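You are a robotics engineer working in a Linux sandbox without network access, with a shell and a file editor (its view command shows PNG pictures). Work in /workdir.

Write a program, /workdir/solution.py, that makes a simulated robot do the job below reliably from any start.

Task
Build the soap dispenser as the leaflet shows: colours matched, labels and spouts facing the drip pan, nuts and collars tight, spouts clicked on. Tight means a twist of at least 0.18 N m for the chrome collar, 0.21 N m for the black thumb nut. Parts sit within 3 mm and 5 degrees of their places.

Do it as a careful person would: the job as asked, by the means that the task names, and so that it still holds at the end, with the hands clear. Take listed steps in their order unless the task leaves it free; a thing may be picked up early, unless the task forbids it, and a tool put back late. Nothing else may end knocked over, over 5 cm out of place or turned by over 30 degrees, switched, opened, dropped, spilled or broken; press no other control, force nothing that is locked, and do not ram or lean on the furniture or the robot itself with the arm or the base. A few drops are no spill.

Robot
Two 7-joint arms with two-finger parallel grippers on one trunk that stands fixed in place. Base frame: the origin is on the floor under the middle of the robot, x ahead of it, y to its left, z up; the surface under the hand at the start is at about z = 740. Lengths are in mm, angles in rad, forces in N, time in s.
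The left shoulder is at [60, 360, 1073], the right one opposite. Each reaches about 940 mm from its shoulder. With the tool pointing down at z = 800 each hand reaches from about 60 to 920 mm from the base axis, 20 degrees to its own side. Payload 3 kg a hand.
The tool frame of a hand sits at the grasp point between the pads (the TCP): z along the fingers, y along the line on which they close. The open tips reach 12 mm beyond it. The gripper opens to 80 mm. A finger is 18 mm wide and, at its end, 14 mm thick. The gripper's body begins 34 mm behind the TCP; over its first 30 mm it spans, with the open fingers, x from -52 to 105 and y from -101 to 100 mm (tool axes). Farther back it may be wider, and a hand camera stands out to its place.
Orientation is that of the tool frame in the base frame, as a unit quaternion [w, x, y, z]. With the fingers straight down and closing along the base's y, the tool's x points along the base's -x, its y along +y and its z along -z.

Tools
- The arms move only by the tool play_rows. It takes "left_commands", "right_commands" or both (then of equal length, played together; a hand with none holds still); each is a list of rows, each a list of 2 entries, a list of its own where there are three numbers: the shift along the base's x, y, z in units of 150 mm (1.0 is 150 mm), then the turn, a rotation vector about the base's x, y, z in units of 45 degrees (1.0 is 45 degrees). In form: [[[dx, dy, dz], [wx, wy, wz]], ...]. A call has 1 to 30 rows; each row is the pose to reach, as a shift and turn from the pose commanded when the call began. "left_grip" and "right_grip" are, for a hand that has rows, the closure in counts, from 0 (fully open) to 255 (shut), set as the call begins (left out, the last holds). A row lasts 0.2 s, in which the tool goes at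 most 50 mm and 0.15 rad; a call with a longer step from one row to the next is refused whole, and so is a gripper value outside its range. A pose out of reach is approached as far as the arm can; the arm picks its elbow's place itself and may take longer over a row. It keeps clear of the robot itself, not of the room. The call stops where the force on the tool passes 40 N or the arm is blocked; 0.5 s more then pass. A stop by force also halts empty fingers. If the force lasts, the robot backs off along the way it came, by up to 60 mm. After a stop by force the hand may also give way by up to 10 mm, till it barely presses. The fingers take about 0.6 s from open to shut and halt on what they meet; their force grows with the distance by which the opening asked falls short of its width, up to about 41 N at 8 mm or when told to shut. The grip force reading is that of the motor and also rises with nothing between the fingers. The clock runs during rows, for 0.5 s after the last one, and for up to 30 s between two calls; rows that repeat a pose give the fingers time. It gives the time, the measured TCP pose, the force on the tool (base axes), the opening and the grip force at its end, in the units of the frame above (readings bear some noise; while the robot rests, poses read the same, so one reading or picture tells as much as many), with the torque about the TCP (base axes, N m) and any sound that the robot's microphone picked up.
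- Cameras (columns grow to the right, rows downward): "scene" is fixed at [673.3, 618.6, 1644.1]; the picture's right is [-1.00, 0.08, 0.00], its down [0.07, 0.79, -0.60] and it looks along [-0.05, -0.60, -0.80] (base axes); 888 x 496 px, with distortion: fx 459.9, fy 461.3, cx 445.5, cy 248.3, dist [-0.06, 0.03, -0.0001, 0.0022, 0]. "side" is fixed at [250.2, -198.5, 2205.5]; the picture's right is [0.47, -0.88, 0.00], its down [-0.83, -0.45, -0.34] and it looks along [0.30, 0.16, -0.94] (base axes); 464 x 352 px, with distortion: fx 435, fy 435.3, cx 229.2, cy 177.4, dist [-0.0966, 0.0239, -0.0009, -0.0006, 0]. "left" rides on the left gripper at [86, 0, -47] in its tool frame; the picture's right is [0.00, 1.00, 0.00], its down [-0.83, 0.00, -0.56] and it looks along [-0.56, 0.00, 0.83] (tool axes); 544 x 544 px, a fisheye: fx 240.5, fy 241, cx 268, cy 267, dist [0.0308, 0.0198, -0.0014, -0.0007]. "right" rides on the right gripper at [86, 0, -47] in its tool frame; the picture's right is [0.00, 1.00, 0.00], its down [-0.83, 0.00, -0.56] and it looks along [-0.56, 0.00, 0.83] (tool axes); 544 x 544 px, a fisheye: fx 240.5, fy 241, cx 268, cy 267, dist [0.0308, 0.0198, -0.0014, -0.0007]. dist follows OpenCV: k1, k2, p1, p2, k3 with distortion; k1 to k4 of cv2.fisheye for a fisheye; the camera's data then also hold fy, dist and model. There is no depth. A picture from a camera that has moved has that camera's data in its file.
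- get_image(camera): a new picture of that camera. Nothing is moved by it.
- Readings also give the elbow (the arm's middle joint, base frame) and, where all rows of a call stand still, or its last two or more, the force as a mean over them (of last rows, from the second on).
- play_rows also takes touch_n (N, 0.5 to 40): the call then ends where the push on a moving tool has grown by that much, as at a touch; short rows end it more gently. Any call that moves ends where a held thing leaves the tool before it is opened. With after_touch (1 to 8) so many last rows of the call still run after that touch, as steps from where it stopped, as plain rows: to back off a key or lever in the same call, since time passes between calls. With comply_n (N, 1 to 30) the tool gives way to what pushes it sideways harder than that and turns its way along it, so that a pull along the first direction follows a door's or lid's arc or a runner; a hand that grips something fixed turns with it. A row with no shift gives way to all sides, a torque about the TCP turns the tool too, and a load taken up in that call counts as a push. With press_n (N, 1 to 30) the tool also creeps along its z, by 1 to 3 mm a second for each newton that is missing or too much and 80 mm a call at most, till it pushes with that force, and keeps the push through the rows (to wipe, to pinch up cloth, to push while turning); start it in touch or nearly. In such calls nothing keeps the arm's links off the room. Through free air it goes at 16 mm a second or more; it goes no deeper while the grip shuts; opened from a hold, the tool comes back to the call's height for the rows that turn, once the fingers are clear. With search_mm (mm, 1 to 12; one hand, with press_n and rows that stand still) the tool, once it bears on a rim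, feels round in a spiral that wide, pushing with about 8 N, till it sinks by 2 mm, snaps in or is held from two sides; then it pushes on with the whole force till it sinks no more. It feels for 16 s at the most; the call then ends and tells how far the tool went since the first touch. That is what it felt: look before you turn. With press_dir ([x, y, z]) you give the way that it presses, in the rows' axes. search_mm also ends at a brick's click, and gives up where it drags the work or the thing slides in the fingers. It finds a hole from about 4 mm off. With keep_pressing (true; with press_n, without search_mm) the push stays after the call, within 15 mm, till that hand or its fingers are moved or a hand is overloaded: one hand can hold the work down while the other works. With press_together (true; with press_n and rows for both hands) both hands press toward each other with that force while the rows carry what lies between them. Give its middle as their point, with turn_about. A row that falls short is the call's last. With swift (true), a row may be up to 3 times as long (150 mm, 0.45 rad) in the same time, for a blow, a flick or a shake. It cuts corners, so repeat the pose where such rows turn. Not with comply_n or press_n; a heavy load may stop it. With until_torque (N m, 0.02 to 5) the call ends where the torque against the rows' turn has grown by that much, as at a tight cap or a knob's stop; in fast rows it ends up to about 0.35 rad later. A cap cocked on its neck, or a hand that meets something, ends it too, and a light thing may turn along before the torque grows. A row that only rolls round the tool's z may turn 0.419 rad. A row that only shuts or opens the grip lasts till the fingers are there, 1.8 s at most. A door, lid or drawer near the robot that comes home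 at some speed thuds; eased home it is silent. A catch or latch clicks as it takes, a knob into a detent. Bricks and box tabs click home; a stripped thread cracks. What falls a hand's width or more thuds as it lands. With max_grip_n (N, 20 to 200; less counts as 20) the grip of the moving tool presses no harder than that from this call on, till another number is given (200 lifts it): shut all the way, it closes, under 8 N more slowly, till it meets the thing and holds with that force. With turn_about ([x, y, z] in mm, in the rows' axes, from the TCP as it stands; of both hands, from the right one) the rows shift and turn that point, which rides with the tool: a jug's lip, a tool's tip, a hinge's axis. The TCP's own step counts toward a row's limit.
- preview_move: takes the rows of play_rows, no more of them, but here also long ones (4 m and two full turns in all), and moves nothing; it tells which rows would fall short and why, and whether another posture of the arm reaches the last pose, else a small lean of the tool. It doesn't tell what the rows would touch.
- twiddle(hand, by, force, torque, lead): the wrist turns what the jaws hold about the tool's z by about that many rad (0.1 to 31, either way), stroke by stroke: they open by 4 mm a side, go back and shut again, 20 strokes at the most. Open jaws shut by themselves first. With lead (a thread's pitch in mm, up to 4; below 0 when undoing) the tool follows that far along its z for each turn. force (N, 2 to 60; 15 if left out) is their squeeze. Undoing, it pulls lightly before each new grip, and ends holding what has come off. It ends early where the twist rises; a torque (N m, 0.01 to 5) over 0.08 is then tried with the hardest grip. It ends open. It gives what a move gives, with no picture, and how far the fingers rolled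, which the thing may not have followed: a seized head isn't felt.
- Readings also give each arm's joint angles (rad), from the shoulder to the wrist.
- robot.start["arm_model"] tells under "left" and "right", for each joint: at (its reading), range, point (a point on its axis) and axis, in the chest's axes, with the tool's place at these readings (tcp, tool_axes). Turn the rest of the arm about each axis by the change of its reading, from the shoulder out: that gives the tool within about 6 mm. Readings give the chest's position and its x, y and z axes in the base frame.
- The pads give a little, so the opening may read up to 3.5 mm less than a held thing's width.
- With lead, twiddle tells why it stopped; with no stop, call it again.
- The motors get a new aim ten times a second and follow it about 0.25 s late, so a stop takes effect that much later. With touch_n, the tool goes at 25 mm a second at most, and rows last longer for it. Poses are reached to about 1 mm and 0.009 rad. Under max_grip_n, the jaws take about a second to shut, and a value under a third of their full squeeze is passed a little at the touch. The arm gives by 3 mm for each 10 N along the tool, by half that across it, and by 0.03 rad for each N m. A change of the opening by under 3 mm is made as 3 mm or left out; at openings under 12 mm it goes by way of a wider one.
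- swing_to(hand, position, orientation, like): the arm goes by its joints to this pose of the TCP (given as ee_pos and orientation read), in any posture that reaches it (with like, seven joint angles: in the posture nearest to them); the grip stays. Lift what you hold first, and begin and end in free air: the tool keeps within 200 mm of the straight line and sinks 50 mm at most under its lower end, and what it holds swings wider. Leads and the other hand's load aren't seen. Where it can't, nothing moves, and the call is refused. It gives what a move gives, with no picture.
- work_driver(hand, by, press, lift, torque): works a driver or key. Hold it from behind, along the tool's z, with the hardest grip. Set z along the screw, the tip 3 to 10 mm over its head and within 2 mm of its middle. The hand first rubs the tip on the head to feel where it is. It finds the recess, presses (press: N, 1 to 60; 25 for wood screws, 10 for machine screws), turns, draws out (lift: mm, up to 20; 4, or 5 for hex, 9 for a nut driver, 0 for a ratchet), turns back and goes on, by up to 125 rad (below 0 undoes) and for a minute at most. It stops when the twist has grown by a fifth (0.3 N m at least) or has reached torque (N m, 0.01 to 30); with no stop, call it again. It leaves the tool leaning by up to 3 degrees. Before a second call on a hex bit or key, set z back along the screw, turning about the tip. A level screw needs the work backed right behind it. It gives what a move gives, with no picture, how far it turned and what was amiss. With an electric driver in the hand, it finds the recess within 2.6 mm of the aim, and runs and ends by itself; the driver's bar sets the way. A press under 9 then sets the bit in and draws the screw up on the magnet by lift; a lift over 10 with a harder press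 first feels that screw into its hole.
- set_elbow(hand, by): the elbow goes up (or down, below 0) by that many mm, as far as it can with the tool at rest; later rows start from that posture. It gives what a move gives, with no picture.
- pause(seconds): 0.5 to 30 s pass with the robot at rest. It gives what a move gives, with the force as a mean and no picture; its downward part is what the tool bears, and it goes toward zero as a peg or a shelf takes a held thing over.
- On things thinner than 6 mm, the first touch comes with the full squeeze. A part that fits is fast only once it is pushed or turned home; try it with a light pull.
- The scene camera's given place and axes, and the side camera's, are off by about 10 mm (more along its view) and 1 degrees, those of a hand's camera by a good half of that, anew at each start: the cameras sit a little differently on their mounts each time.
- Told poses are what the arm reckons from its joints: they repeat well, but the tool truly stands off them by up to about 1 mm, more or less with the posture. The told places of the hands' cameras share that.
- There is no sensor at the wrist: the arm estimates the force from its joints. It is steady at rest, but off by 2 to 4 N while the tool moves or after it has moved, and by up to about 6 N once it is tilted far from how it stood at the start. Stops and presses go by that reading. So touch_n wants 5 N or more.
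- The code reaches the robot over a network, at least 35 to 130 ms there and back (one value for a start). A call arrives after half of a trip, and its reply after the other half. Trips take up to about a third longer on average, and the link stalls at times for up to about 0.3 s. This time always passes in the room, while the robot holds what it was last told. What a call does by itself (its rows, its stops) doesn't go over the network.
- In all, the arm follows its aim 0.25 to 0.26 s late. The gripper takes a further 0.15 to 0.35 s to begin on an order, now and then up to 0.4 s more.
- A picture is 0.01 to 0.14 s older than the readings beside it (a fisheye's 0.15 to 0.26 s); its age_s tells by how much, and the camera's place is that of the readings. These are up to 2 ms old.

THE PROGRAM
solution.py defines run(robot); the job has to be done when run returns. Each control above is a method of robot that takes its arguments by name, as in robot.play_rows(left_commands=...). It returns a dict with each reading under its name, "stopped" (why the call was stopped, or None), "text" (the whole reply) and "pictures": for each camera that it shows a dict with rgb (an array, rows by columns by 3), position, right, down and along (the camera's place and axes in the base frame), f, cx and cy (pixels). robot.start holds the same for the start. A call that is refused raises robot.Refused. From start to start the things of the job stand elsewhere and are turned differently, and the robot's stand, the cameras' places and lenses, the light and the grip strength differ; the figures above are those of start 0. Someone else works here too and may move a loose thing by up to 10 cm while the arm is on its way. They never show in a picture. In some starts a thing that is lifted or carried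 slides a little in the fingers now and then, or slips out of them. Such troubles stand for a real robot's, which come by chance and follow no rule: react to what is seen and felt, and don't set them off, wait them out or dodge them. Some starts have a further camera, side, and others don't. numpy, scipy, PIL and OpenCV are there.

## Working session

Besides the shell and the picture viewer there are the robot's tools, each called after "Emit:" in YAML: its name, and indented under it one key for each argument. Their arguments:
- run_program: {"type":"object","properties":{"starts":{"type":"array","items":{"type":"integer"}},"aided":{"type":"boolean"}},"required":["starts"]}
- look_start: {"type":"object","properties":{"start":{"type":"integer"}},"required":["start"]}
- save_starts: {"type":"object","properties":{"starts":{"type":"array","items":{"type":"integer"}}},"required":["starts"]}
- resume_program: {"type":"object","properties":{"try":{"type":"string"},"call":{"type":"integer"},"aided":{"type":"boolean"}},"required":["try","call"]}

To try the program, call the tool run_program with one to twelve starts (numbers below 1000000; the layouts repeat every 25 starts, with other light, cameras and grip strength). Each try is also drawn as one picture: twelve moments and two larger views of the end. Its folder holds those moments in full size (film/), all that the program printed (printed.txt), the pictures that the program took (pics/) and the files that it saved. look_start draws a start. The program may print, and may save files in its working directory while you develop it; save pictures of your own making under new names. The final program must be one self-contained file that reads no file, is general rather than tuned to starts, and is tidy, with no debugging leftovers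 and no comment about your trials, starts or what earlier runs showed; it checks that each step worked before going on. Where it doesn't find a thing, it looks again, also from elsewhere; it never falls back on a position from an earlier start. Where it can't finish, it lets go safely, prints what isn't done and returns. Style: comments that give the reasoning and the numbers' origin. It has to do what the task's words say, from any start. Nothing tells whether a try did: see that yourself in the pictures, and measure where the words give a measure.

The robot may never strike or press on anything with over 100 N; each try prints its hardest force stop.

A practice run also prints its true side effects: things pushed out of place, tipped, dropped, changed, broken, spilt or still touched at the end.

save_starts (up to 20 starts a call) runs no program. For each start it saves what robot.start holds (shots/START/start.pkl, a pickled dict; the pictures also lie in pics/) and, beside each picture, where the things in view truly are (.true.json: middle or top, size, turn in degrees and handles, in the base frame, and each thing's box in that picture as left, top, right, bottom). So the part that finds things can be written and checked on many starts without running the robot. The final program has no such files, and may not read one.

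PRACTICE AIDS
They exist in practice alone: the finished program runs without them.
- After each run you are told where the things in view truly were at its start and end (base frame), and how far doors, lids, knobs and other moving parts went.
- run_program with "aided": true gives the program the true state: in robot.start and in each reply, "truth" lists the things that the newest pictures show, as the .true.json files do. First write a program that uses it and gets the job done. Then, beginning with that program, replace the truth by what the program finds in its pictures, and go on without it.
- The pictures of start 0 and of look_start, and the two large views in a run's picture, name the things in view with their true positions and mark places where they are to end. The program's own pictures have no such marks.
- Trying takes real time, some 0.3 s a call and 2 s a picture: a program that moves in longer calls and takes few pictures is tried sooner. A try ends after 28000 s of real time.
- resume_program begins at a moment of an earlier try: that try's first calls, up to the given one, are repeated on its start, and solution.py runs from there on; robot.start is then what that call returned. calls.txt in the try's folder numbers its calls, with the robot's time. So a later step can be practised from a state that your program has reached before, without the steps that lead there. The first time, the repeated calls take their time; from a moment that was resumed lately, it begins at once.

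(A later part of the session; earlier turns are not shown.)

```bash
cd /workdir && wc -l src/*.py && cat src/60_job.py
```

```text
   258 src/10_geometry.py
   234 src/20_parts.py
   234 src/30_vision.py
   126 src/32_search.py
   379 src/34_world.py
   176 src/40_arm.py
   288 src/50_plan.py
   243 src/55_scout.py
   408 src/60_job.py
  2346 total


# --------------------------------------------------------------------------------------------
# The job.
# --------------------------------------------------------------------------------------------

TOUCH = 6.0                  # N: over the 4 N by which the force reading errs in a move


class Job(Scout):
    def steps(self):
        """Give each part its place. Returns the parts in the leaflet's order."""
        w = self.world
        by_side = lambda parts: sorted(parts, key=lambda part: 0 if part.T is None else -part.T[1, 3])
        steps = [(w.pan, w.base, (-70, 0, 0)), (w.grid, w.pan, (0, 0, 3.8)),
                 *((tile, w.base, (-35, tile.y, 0)) for tile in w.tiles),
                 *((flask, w.base, (0, flask.y, 0)) for flask in w.flasks), (w.bar, w.base, (0, 0, 90.5)),
                 *((nut, w.base, (0, y, 95.5)) for nut, y in zip(by_side(w.nuts), (POSTS, -POSTS))),
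                 *((part, flask, (0, 0, z)) for parts, z in ((by_side(w.pumps), 111), (by_side(w.collars), 99), (w.spouts, 131))
                   for part, flask in zip(parts, w.flasks))]
        for part, host, offset in steps:
            part.host, part.on_host = host, shift(offset)
        return [part for part, _, _ in steps]

    def build(self):
        world = self.world
        self.begin()
        if self.missing():                 # what stands where isn't known could be knocked over
            self.search_table(self.survey())
        self.find(world.base)
        world.base.placed = True
        order = self.steps()
        # The step that is due is always the first one not done, so what gets knocked out is put back.
        for _ in range(len(order) + 6):
            to_come = [part for part in order if not part.done]
            if to_come:
                self.bring(to_come[0], to_come)
            else:
                self.review(world.base.middle)
                if all(part.done for part in order):
                    return

    def bring(self, part, to_come=(), away=()):
        """Put a part in its place and make it fast, in as many moves as that takes. Given points
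        to keep away from, only set it aside."""
        troubles = []
        for _ in range(20):
            try:
                if self.advance(part, to_come, away):
                    return
            except (Trouble, self.robot.Refused) as trouble:
                print(f"{part.name}: {trouble}")
                self.let_go()
                troubles.append(type(trouble))
                if len(troubles) == 8 or troubles.count(Missing) == 2:
                    break
        raise Trouble(f"the {part.name} could not be put in its place")

    def advance(self, part, to_come, away):
        """Do the next thing that a part needs. Returns whether that was the last."""
        self.find(part)
        if not part.upright and not part.inspected:
            self.inspect(part)
        if part.faces is not None and not len(away):
            self.look_for_label(part)
        # A part that only fell into its place may be caught just over it: it is put in anew.
        part.placed = part.placed or (part.fitted and part.sits)
        if part.placed:
            if not part.done:
                self.tighten(part)
            return True
        if part.kind.name in ("flask", "pump"):                  # these are what gets in the hand's way
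            self.make_room(to_come)
        # What leans is set on its foot first, and so is a part whose label is still hidden.
        move = self.next_move(part, len(away) or part.faces is not None or (part.kind.stands and not part.upright), away)
        if not move:
            return False
        try:
            if not self.approach(part, move):
                return False
            self.pick(part, move)
            if move.final:
                self.rake(move.arm, to_come)
                self.fit_in(part, move)
            else:
                self.set_down(move.arm, move.to)
        except (Trouble, self.robot.Refused) as trouble:
            if not isinstance(trouble, Slip):                    # another grip may do better
                part.misses.append(move.start @ move.grasp)
            raise
        return len(away) > 0 or part.done

    # ---- Making room

    def effort(self, part, *without):
        """How awkward it is to take a part where it is; infinite if it can't be done."""
        return self.planner.take(part, self.world.relief(part, *without))[1].min()

    def make_room(self, to_come):
        """Set aside now what the hand could no longer get at when its turn comes."""
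        for k, part in enumerate(to_come[1:], 1):
            if part.T is None and part.last is not None:
                self.review(place(part.last, part.kind.middle))
            if part.T is not None:
                with self.world.supposing({other: other.seat for other in to_come[:k]}):
                    shut_in = np.isinf(self.effort(part))
                if shut_in and np.isfinite(self.effort(part)):
                    self.bring(part, away=[part.middle])

    def next_move(self, part, aside, away):
        """A move for the part; if there is none, a loose part that is in the way is set aside first."""
        move = self.planner.plan(part, part.seat, aside, away)
        if move:
            return move
        gaps = {other: other.solids.distance(part.middle[None])[0] for other in self.world.loose(part)}
        near = [other for other in sorted(gaps, key=gaps.get)[:5] if gaps[other] < 125]
        # First its neighbours, alone or together; then what may take up the room to set it down in.
        for groups in ([[other] for other in near] + [near[:k] for k in range(2, len(near) + 1)],
                       [[other] for other in gaps if other not in near]):
            options = []
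            for group in groups:
                with self.world.supposing(dict.fromkeys(group)):
                    if freed := self.planner.plan(part, part.seat, aside, away):
                        options.append((freed.cost + Planner.STAGE * len(group), freed.to, group))
            for _, to, group in sorted(options, key=lambda option: option[0]):
                needed = np.concatenate([place(T, part.kind.skin[::len(part.kind.skin) // 20]) for T in (part.T, to)])
                for other in group:
                    if self.planner.plan(other, other.seat, True, needed):
                        self.bring(other, away=needed)
                        return None
        part.ghosts.append(part.middle)
        part.lose()
        raise Trouble("no hand can get at it")

    def rake(self, arm, to_come):
        """With a pump in hand, push out into the open what stands in too tight a nook for a hand."""
        world = self.world
        for part in world.loose() if arm.part in world.pumps else ():
            if part in to_come and part.kind.radius < 45 and np.isinf(self.effort(part, *world.loose())):
                for _ in range(6):
                    push = self.effort(part, *world.loose()) > 7 and self.planner.push(arm, part)
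                    if not push:
                        break
                    self.travel(arm, raised(push[0], 35))
                    if self.lower(arm, push[0], 1.5) < 3:
                        arm.line(push[1], 5, touch_n=TOUCH)
                    arm.line(raised(arm.pose, 45), DESCENT, rest=2)
                    if not arm.holding:
                        raise Slip()
                    view = self.look(arm)
                    self.check_hold(arm, view)
                    self.inspect(part, [view])

    # ---- Taking

    def lower(self, arm, T, enough):
        """Go straight down towards a pose until a touch. Returns how far over it the hand ends. The
        force reading can err by as much as a touch, so one that comes too early is tried again."""
        for _ in range(5):
            before = arm.pose[2, 3]
            stopped = arm.line(T, 5, touch_n=TOUCH)
            short = arm.pose[2, 3] - T[2, 3]
            if arm.part and not arm.holding:
                raise Slip()
            if not stopped and short > 1.5:                      # it bears on something: ease off
                arm.play([raised(arm.pose, short - 0.5)])
            if not stopped or short <= enough or before - arm.pose[2, 3] < 0.8:
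                break
        return short

    def approach(self, part, move):
        """Go over the part and look again. Returns whether the planned move still holds."""
        view = self.look(move.arm, raised(move.start @ move.grasp, HOVER), move.opening)
        # One picture tells distance and turn poorly; the earlier ones make up for that.
        T = self.world.refine(part, part.T, [view, *part.views], FLAT, CLOSE_UP)[1]
        if part.kind.fold == 0 and part.upright:                 # a round part keeps the turn it was given
            T = shift(T[:3, 3] - part.T[:3, 3]) @ part.T
        evidence, moved = self.world.evidence(part, T, [view]), part.off(T)
        if not part.inspected and (evidence < 1.2 * part.kind.seen or moved > 3):
            self.inspect(part)
            return False
        if evidence < part.kind.seen:      # it was seen from close by a moment ago: the fingers hide it
            return True
        move.start, part.T = T @ inverse(part.T) @ move.start, T
        return moved < 3.5

    def pick(self, part, move):
        arm, tool = move.arm, move.start @ move.grasp
        arm.width, rise = move.width, self.planner.rise(part, part.T, self.world.relief(part)) + 10
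        arm.line(raised(tool, HOVER - 8))
        blocked = self.lower(arm, tool, 1.5) > 2.5
        if not blocked:
            arm.grip(0, max_grip_n=200)
        if blocked or not arm.holding:
            gap = arm.gap
            arm.grip(move.opening)
            arm.line(raised(arm.pose, HOVER), DESCENT)
            part.ghosts.append(part.middle)
            part.lose()
            raise Trouble("the hand met something on its way down" if blocked else f"the jaws shut to {gap} mm, not {move.width}")
        # The pads centre the part and square it up; along them it stays as it was seen.
        x, _, z, _, tip, _ = unscrew(inverse(arm.pose) @ tool)
        arm.part, arm.hold, arm.origin = part, screw(np.array([x, 0, z, 0, tip, 0])) @ inverse(move.grasp), move.start
        part.last, part.T, part.fitted, part.turned, part.ghosts = part.T, None, False, 0.0, []
        arm.line(raised(arm.pose, rise), DESCENT)
        if not arm.holding:
            raise Slip()

    # ---- Putting

    def check_hold(self, arm, view):
        """A part may have slid down or tipped between the pads, and a spout may have turned."""
        part, T = arm.part, arm.pose @ arm.hold
        closing = arm.pose[:3, 1]
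        axes = np.transpose([unit(np.cross(closing, Z)), closing, unit(np.cross(np.cross(closing, Z), closing))])
        evidence, seen = self.world.refine_swivelled(part, T, [view], (0.7, 0.3, 4, 0.3, 5, 0.5), CLOSE_UP, axes)
        with self.world.supposing({part: T}):
            if part.off(seen) > 1.5 and evidence > max(self.world.evidence(part, T, [view]) + 0.1, part.kind.seen):
                arm.hold = inverse(arm.pose) @ seen

    def check_host(self, part, view):
        """Whether the place for a part is still about where it was. One picture doesn't tell the
        base's place better than the survey did, unless it has been pushed. A flask or the pan has
        play, and is fitted anew."""
        world = self.world
        evidence, T = world.refine_base([view])
        moved = np.linalg.norm(place(T @ inverse(world.base.T), part.seat[:3, 3]) - part.seat[:3, 3])
        if evidence > world.base.kind.seen and 3 < moved < 7:
            world.move(world.base, T)
        if part.host is not world.base:
            sign, T = world.refine(part.host, part.host.T, [view], (1, 1, 0.1, 0.1, 0.1, 1))
            world.move(part.host, T if sign > part.host.kind.seen else part.host.T)
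        return evidence > 0.15 and moved < 7

    def release(self, arm):
        """Open and rise straight. The part is taken to be where the hand held it."""
        part, T = arm.part, arm.pose @ arm.hold
        arm.grip(min(max(arm.width + 12, 13), 80))
        arm.part, part.T, part.views, part.inspected = None, T, [], False
        arm.line(arm.drawn_in(raised(arm.pose, HOVER)), DESCENT, rest=2)

    def set_down(self, arm, T):
        part = arm.part
        rise = self.planner.rise(part, T, self.world.relief()) + 20
        self.check_hold(arm, self.look(arm, raised(T @ inverse(arm.hold), rise)))
        tool = T @ inverse(arm.hold)
        arm.line(raised(tool, rise - 3))
        if abs(T[2, 2]) > 0.99 and not part.kind.stands:         # into a holder
            self.insert(arm, tool)
        else:
            self.lower(arm, raised(tool, -7), 10)
        short = arm.pose[2, 3] - tool[2, 3]
        self.release(arm)
        if abs(short) > 4 or not part.upright:
            # Let go of on its edge or on something else, it falls onto its nearest side.
            rest = part.kind.nearest_rest(part.T)
            part.T = about(part.middle, swing((part.T @ inverse(rest))[:3, 2], Z)) @ part.T
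        part.T = raised(part.T, place(T, part.kind.skin)[:, 2].min() - place(part.T, part.kind.skin)[:, 2].min())

    def insert(self, arm, tool):
        """Lower a part into its place; where it catches on the rim, feel or tap round the spot. It
        is in once it is well under the rim: it may have slid down a few mm in the fingers."""
        kind = arm.part.kind
        self.lower(arm, raised(tool, kind.entry + 3), 1)
        taps = [(0, 0)] + [(radius, 60 * k + 30 * ring) for ring, radius in enumerate((1.1, 2.2)) for k in range(6)]
        for radius, towards in taps:
            aim = shift(radius * leaning(90, towards)) @ tool
            if radius:
                arm.play([raised(arm.pose, 3), raised(aim, arm.pose[2, 3] + 3 - aim[2, 3])])
            over, allowed = self.lower(arm, raised(aim, -7), 9) - 7, min(kind.entry / 2, 5)
            # Feeling round bears on the rim all the while, so it is only for parts that go into the base itself.
            if not radius and allowed <= over < kind.entry + 5 and kind.name in ("pan", "tile", "nut"):
                arm.play([raised(arm.pose, 1)])
                if arm.feel():
                    allowed = kind.entry - 1
                over = arm.pose[2, 3] - tool[2, 3]
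            if over < allowed and arm.holding:
                return True
        return False

    def snap(self, arm, tool):
        """Push a spout home. It takes about 12 N, by which the arm gives some 7 mm."""
        self.lower(arm, raised(tool, arm.part.kind.entry + 3), 1)
        for depth in (8, 12):
            arm.play(between(arm.pose, raised(tool, -depth), 3) + [raised(tool, -depth), raised(tool, -depth / 2), tool], touch_n=24)
            arm.part.tight = "snap" in self.readings["heard"]
            if arm.part.tight or arm.pose[2, 3] > tool[2, 3] + 6:
                break
        return arm.part.tight

    def fit_in(self, part, move):
        arm, spin = move.arm, inverse(part.seat) @ move.to
        rise = self.planner.rise(part, part.seat, self.world.relief()) + 18
        view = self.look(arm, raised(part.seat @ spin @ inverse(arm.hold), rise))
        self.check_hold(arm, view)
        with self.world.supposing({part: arm.pose @ arm.hold}):                  # it hides what is behind it
            as_known = self.check_host(part, view)
        if as_known or part.retried:
            tool = part.seat @ spin @ inverse(arm.hold)
            arm.line(raised(tool, rise - 4))
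            if self.snap(arm, tool) if part in self.world.spouts else self.insert(arm, tool):
                self.release(arm)
                part.fitted = True
                return self.verify(part, [self.look(arm)])
            arm.line(raised(tool, rise), DESCENT)
        self.let_go()
        self.measure_hosts(part)
        part.retried = True
        raise Trouble("it does not go in" if as_known else "its place is not as it was seen before")

    def verify(self, part, views):
        """See that a part sits in its place: from over it and, where that leaves a doubt, from all round."""
        world, part.T = self.world, part.seat
        evidence, T = world.refine_swivelled(part, part.seat, views, SNUG)
        if evidence < part.kind.seen:
            views = self.close_ups(part)
            evidence, T = world.refine_swivelled(part, part.seat, views, SNUG)
            if evidence < 0.8 * part.kind.seen and not part.tight:
                part.lose()
                raise Trouble("it does not sit in its place")
        part.T = T
        if part.kind.label is not None:
            if world.label_shares(part, views)[0, 1] < 0.15:
                views = self.look_at_face(part, part.T)
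            bare, weight = world.label_shares(part, views)[0]
            if weight > 0.08 and bare > 0.26 * weight:
                part.lose()
                raise Trouble("its label is not in front")
        part.placed = True

    def let_go(self):
        """After trouble: put back what is still held, and note what is not."""
        for arm in self.arms:
            part = arm.part
            if part and arm.holding:
                try:
                    self.set_down(arm, arm.origin)
                except (Trouble, self.robot.Refused) as trouble:
                    print(f"{part.name}: {trouble}")
            if arm.part:
                self.release(arm)
                part.lose()

    # ---- Screwing

    def stroke(self, arm, thread, most, test):
        """Shut on a threaded part, turn it by up to so much, and let go. Returns how far the hand
        turned and the twist (N m) that the part held against it in the end, or None for no part."""
        start, arm.width = arm.twist(arm.pose), thread.width
        # At this squeeze the pads slip at some 0.6 N m: well over what is asked, and no thread strips.
        arm.grip(0, max_grip_n=30)
        found = arm.holding
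        if found and not test:
            arm.roll(most, 20, thread.pitch, until_torque=0.35)
        if found:
            arm.roll(12, 3, thread.pitch)
        turned, torque, joint = start - arm.twist(arm.pose), arm.read("ft_torque")[2], arm.read("joint angles")[6]
        arm.grip(thread.width + 10)
        # The torque reading is rough. The wrist gives by 0.03 rad for each N m, and how far it
        # springs back as the jaws open tells the twist better.
        twist = 0.25 * (torque - arm.read("ft_torque")[2]) + 0.75 * arm.side * (joint - arm.read("joint angles")[6]) / 0.03
        return (turned, twist) if found else None

    def tighten(self, part):
        """Turn a nut or a collar, stroke by stroke, until it holds against the fingers twice running."""
        thread = THREADS[part.kind.name]
        aim, full = tool_at(place(part.seat, (0, 0, thread.height - thread.sink))), 360 * thread.sink / thread.pitch
        arm = max(self.arms, key=lambda arm: arm.posture(aim)[0])
        first = arm.side * np.degrees(arm.last_joint.mean()) + 125
        tool = aim @ turn(Z, arm.twist(aim) - first)
        self.look(arm, arm.drawn_in(raised(tool, HOVER - 15)), thread.width + 12)
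        found, held = self.lower(arm, tool, 1.5) < 2.5, 0
        while found and held < 2 and part.turned < full + 900:
            at = first - arm.twist(arm.pose)
            if at > 200:
                arm.roll(-at, 23, thread.pitch)
                at = 0
                if apart(arm.pose, tool)[0] > 0.8:
                    arm.play([tool])
            if found := self.stroke(arm, thread, 235 - at, held):
                part.turned, held = part.turned + found[0], held + 1 if found[1] > 0.8 * thread.twist else 0
        # One that binds before its thread is run down is cocked, and is taken off again.
        part.tight = held == 2 and part.turned > 0.8 * full
        if found and not part.tight:
            self.readings.update(self.robot.twiddle(hand=arm.name, by=-np.radians(min(part.turned, full) + 90), lead=-thread.pitch))
            arm.grip(thread.width + 10)
            part.fitted = False
        arm.line(arm.drawn_in(raised(arm.pose, HOVER - 15)), DESCENT)
        if not part.tight:
            part.lose()
            self.measure_hosts(part)
            raise Trouble("it does not run down its thread" if found else "the fingers do not find it on its thread")
        part.T = part.seat


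def run(robot):
    cv2.setNumThreads(1)
    job = Job(robot)
    try:
        job.build()
    except (Trouble, robot.Refused) as trouble:
        print(f"Stopped: {trouble}.")
        job.let_go()
    for arm in job.arms:
        with contextlib.suppress(Trouble, robot.Refused):
            job.park(arm)
    undone = [part.name for part in job.world.parts if not part.done and part is not job.world.leaflet]
    print("Not done: " + ", ".join(undone) + "." if undone else "The dispenser is built.")
```

```bash
cd /workdir && cat src/50_plan.py
```

```text
# --------------------------------------------------------------------------------------------
# Planning: which hand takes a part how, and where it is set down on the way if need be.
# --------------------------------------------------------------------------------------------

HOVER = 65.0                 # over a grasp by this much, the hand's camera has the part in its middle
DESCENT = 20.0               # mm a row: in the 0.25 s that a stop takes, the arm's give then adds under 50 N


def grip(point, below, width, headings, most, spare=(16, 10), cost=0.0, rest=0, fine=90, inward=9, aside=(0,), rolls=(0,)):
    """A family of grips on a part that rests in the given way.

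    The pads meet at the point (in the part's frame) and reach no more than `below` under it. They
    close along y turned by a heading, and the tool leans about that line by up to `most`. The
    jaws open by `spare` more than the width. Only leans up to `fine` may fit the part into place.
    To get a part out of a corner, the pads may also stand aside (mm) or close askew (rolls).
    """
    return types.SimpleNamespace(**locals())


ALONG_X, ALONG_Y = (90, 270), (0, 180)
ACROSS_ARM = (0, 20, 160, 180, 200, 340)
ASKEW = (40, 140, 220, 320)                # a pad then pushes the spout's arm round by some degrees
CORNER = dict(cost=2, fine=-1, aside=(0, -6, 6), rolls=(0, -12, 12))
GRIPS = {
    # The pan's wall is pinched: beside the tile slots there is no room for a finger outside it.
    "pan": [grip((-22, y, 9.5), 4.5, 2.5, ALONG_X, 42, (14,), abs(y) / 25) for y in (0, -35, 35)]
           + [grip((0, y, 9), 6, 47, ALONG_X, 42, cost=2, fine=-1) for y in (0, -35, 35)]
           + [grip((0, -93.5, 9.5), 4.5, 2.5, ALONG_Y, 42, (14,), 3, fine=-1)],
    # By its tab, with the finger tips over the rim of the pan that it goes into; or across its width.
    "grid": [grip((0, 0, 16), 4, 4, ALONG_X, 42, (12,))]
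            + [grip((0, y, 5), below, 39, ALONG_X, 42, (12, 8), 2 + abs(y) / 30 + (below < 3), fine=-1)
               for y in (0, -25, 25, -50, 50, -75, 75) for below in (4, 1.5)],
    # By its ends, with the tips clear of the pocket's lip behind its slot. Pinched by its faces, it
    # would lean over between the pads.
    "tile": [grip((-2, 0, 22), 6, 44, ALONG_Y, 42, (12, 8)), grip((0, 0, 6), 6, 44, ALONG_Y, 56, (12, 8), rest=3, fine=-1),
             *(grip((0, 0, z), 1.5, 44, ALONG_Y, 56, (12, 8), 1, rest) for rest in (1, 2) for z in (21, 25))],
    "flask": [grip((0, 0, 102), 9, 24, range(0, 360, 15), 63, (20, 12), 0.5, fine=42),
              grip((0, 0, 79), 8, 48, range(0, 360, 90), 49),
              *(grip((0, 0, z), 9, 48, range(0, 360, 90), 126, cost=1, fine=56) for z in (64, 35)),
              grip((0, 0, 45), 9, 48, range(0, 360, 90), 126, (10,), 2, fine=-1, aside=(-8, 8))],
    # Where it lies at the start, only fingers in its holes can lean far enough to reach it.
    "bar": [grip((0, y, 3), 2.7, 42, ALONG_X, 21, (14, 10), abs(y) / 18) for y in (0, -36, 36)]
           + [grip((0, -36, 2.5), below, 46, ALONG_Y, 28, (12,), 3, fine=-1) for below in (2.1, 5.5)]
           + [grip((0, -115, 2.5), 2.1, 60, ALONG_Y, 28, (12,), 5, fine=-1)],
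    "nut": [grip((0, 0, 9), 6, 27, (0,), 49, fine=21), grip((0, 0, 9), 7, 27, ALONG_X, 42, rest=1, fine=-1),
            grip((0, 0, 9), 4.5, 27, (0,), 42, rest=2, fine=-1)],
    "pump": [grip((0, 0, 20), 7.5, 8, (0,), 42, (16,)), grip((0, 0, 24), 7, 8, ALONG_X, 49, (16,), 2, 1)],
    "collar": [grip((0, 0, 11), 6, 34, (0,), 49, fine=21)],
    # One that lies on its side is taken from the tip of its arm to its back, to turn it about that
    # arm, or by its ends, to bring it to where there is room for that.
    "spout": [grip((0, 0, 14), 7, 23.5, ACROSS_ARM, 42, fine=28), grip((0, 0, 14), 7, 23.5, ASKEW, 42, cost=1, fine=-1)]
             + [grip((-22.9, y, 15), below, 69.3, ALONG_X, 28, (10.7,), rest=rest, fine=-1, inward=5.5)
                for rest, y, below in ((1, -4.8, 3.2), (2, 4.8, 3.2), (3, 0, 7))]
             + [grip((0, 0, 11.5), below, 23, ALONG_Y, 21, cost=cost, rest=rest, fine=-1)
                for rest in (1, 2, 3) for below, cost in ((8, 0), (2, 1))]
             + [grip((0, 0, 18), 5, 23.5, ACROSS_ARM + ASKEW, 56, (9,), **CORNER),
                grip((-22.9, 0, 16), 5, 69.3, ALONG_X, 56, (10.7,), **CORNER),
                *(grip((x, 0, 17), 4, 7.6, ALONG_Y, 56, (9,), **CORNER) for x in (-30, -48))]}


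class Grasps:
    """All ways to hold a kind of part: tool poses in the part's frame, and what goes with each."""

    def __init__(self, kind):
        rows, skin = [], kind.shape.solids.skin(2 if kind.radius < 45 else 3)
        for g in GRIPS[kind.name]:
            rest, shut = kind.rests[g.rest], hand_solids(g.width + 4)
            near = skin[np.linalg.norm(skin - g.point, axis=1) < 120]
            for towards, lean, aside in itertools.product(g.headings, range(-g.most, g.most + 1, 7), g.aside):
                R = turn(Y, lean) @ DOWN
                side = 1 if lean >= 0 else -1
                # From the finger's lowest corner the point lies up and, unless the finger stands
                # on that corner, inward.
                inward = -g.inward * side * np.cos(np.radians(2 * lean))
                to_point = place(R, (-9 * side, 0, 12.25)) + g.below * Z + (inward + aside) * X
                if abs(lean) > 90:
                    to_point = 3 * R[:3, 2] + aside * X
                at_point = inverse(rest) @ shift(place(rest, g.point)) @ turn(Z, towards)
                local = place(inverse(at_point @ shift(-to_point) @ R), near)
                if shut.only(slice(0, 4)).distance(local).min() > 0.2 and shut.only(slice(4, 8)).distance(local).min() > 2.5:
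                    rows += [(at_point @ turn(X, roll) @ shift(-to_point) @ R, g.width, g.width + spare,
                              g.cost + (spare != g.spare[0]) + abs(aside) / 4 + abs(roll) / 5, abs(lean) <= g.fine)
                             for spare in g.spare for roll in g.rolls]
        self.T, self.width, self.opening, self.cost, self.fine = map(np.array, zip(*rows))
        n = kind.fold or 24
        self.spins = np.array([turn(Z, 360 * k / n) for k in range(n)])


class Planner:
    STAGE = 6.0              # a setting down costs as much as leaning the tool by 60 degrees more

    def __init__(self, world, arms):
        self.world, self.arms, self.grasps = world, arms, {}
        hand = hand_solids(0)
        parts = [hand.only([k]).skin(spacing) for k, spacing in enumerate((4.6, 7, 4.6, 7, 11.5, 11.5, 23, 11.5))]
        self.points = np.concatenate(parts)
        self.fingers = sum(len(p) for p in parts[:4])
        # As the jaws open, a finger's inner face marks where it was and its outer face where it gets to.
        y = self.points[:, 1]
        self.side = np.concatenate([np.full(len(p), s) for p, s in zip(parts, (1, 1, -1, -1, 0, 0, 0, 0))])
        self.outer = np.clip(np.abs(y) / 14.5, 0, 1)
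        self.ball = np.array([leaning(a, b) for a in range(0, 91, 18) for b in range(0, 360, 360 // (1 + a // 5))])

    def hand_points(self, arm, tools, width, opening):
        """Points on the hand, the wrist and the forearm's end for each tool pose; the fingers' come first."""
        local = np.repeat(self.points[None], len(tools), 0)
        width, opening = np.reshape(width, (-1, 1)), np.reshape(opening, (-1, 1))
        local[..., 1] += self.side * (width + self.outer * (opening - width)) / 2
        wrist = arm.posture(tools)[2][:, None]
        forearm = wrist + 120 * unit(arm.shoulder - wrist)
        return np.concatenate([local @ tools[:, :3, :3].transpose(0, 2, 1) + tools[:, None, :3, 3],
                               wrist + 72 * self.ball, forearm + 62 * self.ball], 1)

    def cost(self, arm, tools, width, opening, rise, relief):
        """How awkward it is to bring the hand straight down to each tool pose; infinite if it can't be done."""
        cost = np.full(len(tools), np.inf)
        k = np.flatnonzero(arm.reaches(tools) & arm.reaches(raised(tools, rise)) & (tools[:, 2, 2] < -0.45))
        for k in np.array_split(k, len(k) // 200 + 1):
            points = self.hand_points(arm, tools[k], *(np.broadcast_to(w, len(tools))[k] for w in (width, opening)))
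            fingers, body = points[:, :self.fingers], points[:, self.fingers:]
            clear = [(p[..., 2] - relief.at(p, margin)).min(1, initial=1e3) > over
                     for p, margin, over in ((fingers, 2, 0.1), (body, 4, 3), (fingers, 6, 0.1), (body, 12, 8))]
            length, degrees, _ = arm.posture(tools[k])
            awkward = (np.degrees(np.arccos(np.clip(-tools[k, 2, 2], -1, 1))) / 10 + 1.5 * ~clear[2] + 1.0 * ~clear[3]
                       + np.maximum(1 - length / 15, 0) + np.maximum(1.5 - degrees / 20, 0) + np.abs(arm.twist(tools[k])) / 300)
            cost[k] = np.where(clear[0] & clear[1], awkward, np.inf)
        return cost

    def ways(self, grasps, poses, rise, relief, wanted=True, letting_go=False):
        """For a part at any of the poses (pose, grasp, 4, 4): the least cost by arm and grasp, and
        the pose that has it."""
        poses = np.broadcast_to(poses, (len(poses), len(grasps.T), 4, 4))
        opening = np.minimum(grasps.opening, grasps.width + 12) if letting_go else grasps.opening
        cost = np.full((len(self.arms), *poses.shape[:2]), np.inf)
        for a, arm in enumerate(self.arms):
            g = np.flatnonzero(np.broadcast_to(wanted, (len(self.arms), len(grasps.T)))[a])
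            if len(g):
                tools = (poses[:, g] @ grasps.T[g]).reshape(-1, 4, 4)
                widths = (np.tile(w[g], len(poses)) for w in (grasps.width, opening))
                cost[a][:, g] = self.cost(arm, tools, *widths, rise, relief).reshape(len(poses), -1)
        return cost.min(1) + grasps.cost, poses[cost.argmin(1), np.arange(len(grasps.T))]

    @staticmethod
    def rise(part, T, relief):
        """How far a part has to come up from this pose to be free of what is round it."""
        skin = place(T, part.kind.skin)
        return max((relief.at(skin, 4) - skin[:, 2]).max(), 5)

    def spots(self, part, rest, relief, away):
        """Free places on the mat for a part that rests so, where both hands get at it best, each
        with a cost for being cramped or near the points in `away`. What can't stand goes into a holder."""
        if rest[2, 2] > 0.9 and not part.kind.stands:
            return [(T @ turn(Z, yaw), 0) for T in self.world.holders(part) for yaw in (0, 180)
                    if not len(away) or np.linalg.norm(place(T, part.kind.middle) - part.middle) > 25]
        mat = self.world.mat.T
        room = Relief(Solids(), distance_to(np.abs(relief.z - mat[2, 3]) > 0.5))
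        centres = place(mat, np.stack(np.meshgrid(np.arange(-145, 60, 8.0), np.arange(-370, 371, 16.0), [0.0]), -1).reshape(-1, 3))
        # The hand's body reaches about 100 mm to each side of what it takes.
        near = np.maximum(150 - np.linalg.norm(centres[:, None, :2] - np.reshape(away, (-1, 3))[:, :2], axis=2).min(1, initial=150), 0)
        farther_arm = np.max([np.linalg.norm((centres - arm.shoulder)[:, :2], axis=1) for arm in self.arms], axis=0)
        rest = shift(-place(rest, part.kind.middle) * [1, 1, 0]) @ rest
        outline = place(rest, part.kind.skin[::len(part.kind.skin) // 120 + 1])
        yaws = np.arange(0, 360 if rest[2, 2] ** 2 < 0.99 else 360 / part.kind.fold if part.kind.fold else 1, 30)
        found = []
        for yaw in yaws + heading(mat[:3, 0]):
            free = room.at(centres[:, None] + place(turn(Z, yaw), outline)).min(1)
            merit = np.where(free > 5 + part.kind.radius / 25, 3 * np.minimum(free, 30) - np.maximum(farther_arm, 740) - 10 * near, -np.inf)
            for _ in range(3 if len(yaws) > 6 else 6):
                k = merit.argmax()
                if merit[k] > -np.inf:
                    found.append((shift(centres[k]) @ turn(Z, yaw) @ rest, max(1.5 - free[k] / 14, 0) + near[k] / 10))
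                merit[np.linalg.norm(centres - centres[k], axis=1) < 70] = -np.inf
        return found

    @staticmethod
    def tipped(kind, grasps, T, degrees):
        """The part at a pose, tipped about each grasp's closing line and standing on its edge."""
        R = np.zeros((len(grasps.T), 4, 4)) + np.eye(4)
        R[:, :3, :3] = Rotation.from_rotvec(grasps.T[:, :3, 1] * np.radians(degrees)).as_matrix()
        poses = T @ shift(kind.middle) @ R @ shift(-kind.middle)
        skin = kind.skin[::len(kind.skin) // 300 + 1]
        poses[:, 2, 3] = place(T, skin)[:, 2].min() - (poses[:, 2, :3] @ skin.T).min(1)
        return poses

    def take(self, part, relief):
        """The grasps of a part's kind, and their costs and the part's pose for taking it where it is."""
        if part.kind not in self.grasps:
            self.grasps[part.kind] = Grasps(part.kind)
        grasps, rise = self.grasps[part.kind], max(self.rise(part, part.T, relief) + 20, HOVER)
        return grasps, *self.ways(grasps, (part.T @ grasps.spins)[:, None], rise, relief)

    def plan(self, part, goal, aside=False, away=()):
        """The next move that brings a part towards its goal, or None. With `aside`, it is to be
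        set down on the mat in any case."""
        kind, relief = part.kind, self.world.relief(part)
        grasps, take, start = self.take(part, relief)
        for T in part.misses:
            take += 4 * (np.abs(start @ grasps.T - T)[..., :3, :3].max((-1, -2)) < 0.3)
        if not np.isfinite(take).any():
            return None
        fit_in, to = self.ways(grasps, (goal @ grasps.spins)[:, None], self.rise(part, goal, relief) + 20, relief, grasps.fine, True)
        set_down, down_at = np.full(take.shape, np.inf), to.copy()
        direct = np.inf if aside else fit_in
        # Costs are worked out backwards from the goal: by way of one place on the mat, and failing
        # that by way of two. A part let go of on its edge, tipped by up to 24 degrees, falls onto its foot.
        upright, plain = kind.rests[:1], grasps.cost < 2
        now = kind.nearest_rest(part.T)
        lying = [now] + [rest for rest in kind.unheld if rest[2, 2] < 0.75 and not np.allclose(rest, now)]
        for rests, more in ((upright, False), (upright, plain), (lying if part.T[2, 2] < 0.75 else upright, False)):
            if (take + direct).min() < self.STAGE + 2 or np.isfinite(take + set_down).any():
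                break
            onward = np.minimum(fit_in, set_down)
            stages = [(crowded + self.STAGE + (self.ways(grasps, (T @ grasps.spins)[:, None], HOVER, relief, np.isfinite(onward))[0]
                                               + onward).min(), T) for rest in rests for T, crowded in self.spots(part, rest, relief, away)]
            for value, T in sorted(stages, key=lambda stage: stage[0])[:30]:
                turned_over = part.T[2, :3] @ T[2, :3] < 0.75 and kind.fold or part.T[2, 2] < 0.75 <= T[2, 2]
                for tip in (0, -12, 12, -24, 24) if turned_over and (kind.stands or T[2, 2] < 0.75) else (0,):
                    if np.isfinite(value):
                        poses = np.array([self.tipped(kind, grasps, S, tip) for S in T @ grasps.spins])
                        cost, at = self.ways(grasps, poses, HOVER, relief, np.isfinite(take) | more, True)
                        cost += value + abs(tip) / 8
                        better = cost < set_down
                        set_down[better], down_at[better] = cost[better], at[better]
        total = take + np.minimum(direct, set_down)
        a, g = np.unravel_index(total.argmin(), total.shape)
        if not np.isfinite(total[a, g]):
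            return None
        final = not aside and fit_in[a, g] <= set_down[a, g]
        return types.SimpleNamespace(arm=self.arms[a], start=start[a, g], grasp=grasps.T[g], width=grasps.width[g],
                                     opening=grasps.opening[g], to=(to if final else down_at)[a, g], final=final, cost=total[a, g])

    def push(self, arm, part):
        """Tool poses to begin and end a push on a small part with the tube of the pump in hand,
        which reaches where the hand's body has no room. Or None. It goes towards the nearest place
        that is 70 mm from all that is tall, and no farther from the robot than the base."""
        world, pump, skin = self.world, arm.part.kind.skin, place(part.T, part.kind.skin)
        with_it, without, floor = world.relief(), world.relief(part), skin[:, 2].min()
        cramped = distance_to(without.z > floor + 45) < 70
        cramped[int(world.base.T[0, 3]) - Relief.LOW[0]:] = True
        to_go = Relief(Solids(), distance_to(~cramped))
        foot = skin[skin[:, 2] < floor + 8]
        # The tube's end stays 5 mm over the ground: pushed that low, the part slides and doesn't tip.
        centre = np.r_[foot[:, :2].mean(0), floor + 5 - pump[:, 2].min()]
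        clear = lambda points, relief, margin=2: (points[..., 2] > relief.at(points, margin)).all()
        pushes = []
        for way in (leaning(90, towards) for towards in range(0, 360, 6)):
            start, steps = centre - 17.5 * way, np.linspace(0, 32, 9)[:, None, None] * way
            if clear(pump + start, with_it) and clear(pump + start + steps, without) and clear(foot + 2 * Z + steps, without, -1):
                pushes.append((to_go.at(centre + 30 * way), start, start + 35 * way))
        holds = np.array([turn(Z, spin) @ inverse(arm.hold) for spin in range(0, 360, 15)])
        for _, *ends in sorted(pushes, key=lambda push: push[0]):
            cost = sum(self.cost(arm, shift(end) @ holds, arm.width, arm.width, 45, with_it) for end in ends)
            if np.isfinite(cost).any():
                return [shift(end) @ holds[cost.argmin()] for end in ends]
        return None

    def route(self, arm, B, load=None, lowest=0.0):
        """Rows to a tool pose: straight up, across at the lowest height that clears everything by
        15 mm, and straight down. The load is points in the tool's frame."""
        A, relief = arm.pose, self.world.relief()
        tops = [raised(T, max(lowest - T[2, 3], 0)) for T in (A, B)]
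        for _ in range(6):
            tops = [arm.drawn_in(T) for T in tops]
            across = arm.sweep(*tops)
            fine = np.array([tops[0]] + [T for a, b in zip([tops[0]] + across, across) for T in between(a, b, 14, 4)])
            points = self.hand_points(arm, fine, arm.gap, 80 if load is None else arm.gap)
            if load is not None:
                points = np.concatenate([points, load @ fine[:, :3, :3].transpose(0, 2, 1) + fine[:, None, :3, 3]], 1)
            lack = (relief.at(points, 12) + 15 - points[..., 2]).max(1)
            if lack.max() < 1:
                break
            level = (fine[:, 2, 3] + lack)[lack > 0].max()
            tops = [raised(T, max(level - T[2, 3], 0)) for T in tops]
        if load is not None:
            # A load rises only where it has to, by a slope that ends a good row early: if it slips,
            # it has less far to fall.
            need, k = np.maximum(fine[:, 2, 3] + lack, lowest), np.arange(len(fine))
            need = (need - 14 * np.maximum(np.abs(k[:, None] - k) - 4, 0)).max(1)
            need[0], need[-1] = max(need[0], A[2, 3]), max(need[-1], B[2, 3])
            need = np.minimum(np.maximum.accumulate(need), np.maximum.accumulate(need[::-1])[::-1])
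            fine = [arm.drawn_in(raised(T, min(z - T[2, 3], 0))) for T, z in zip(fine, need)]
            tops, across = [fine[0], fine[-1]], arm.pace(fine)
        # A row is repeated at each corner, or the arm would cut it.
        up = between(A, tops[0]) + tops[:1] if apart(A, tops[0])[0] > 2 else []
        down = tops[1:] + between(tops[1], B, DESCENT) if apart(B, tops[1])[0] > 0.01 else []
        return up + across + down
```

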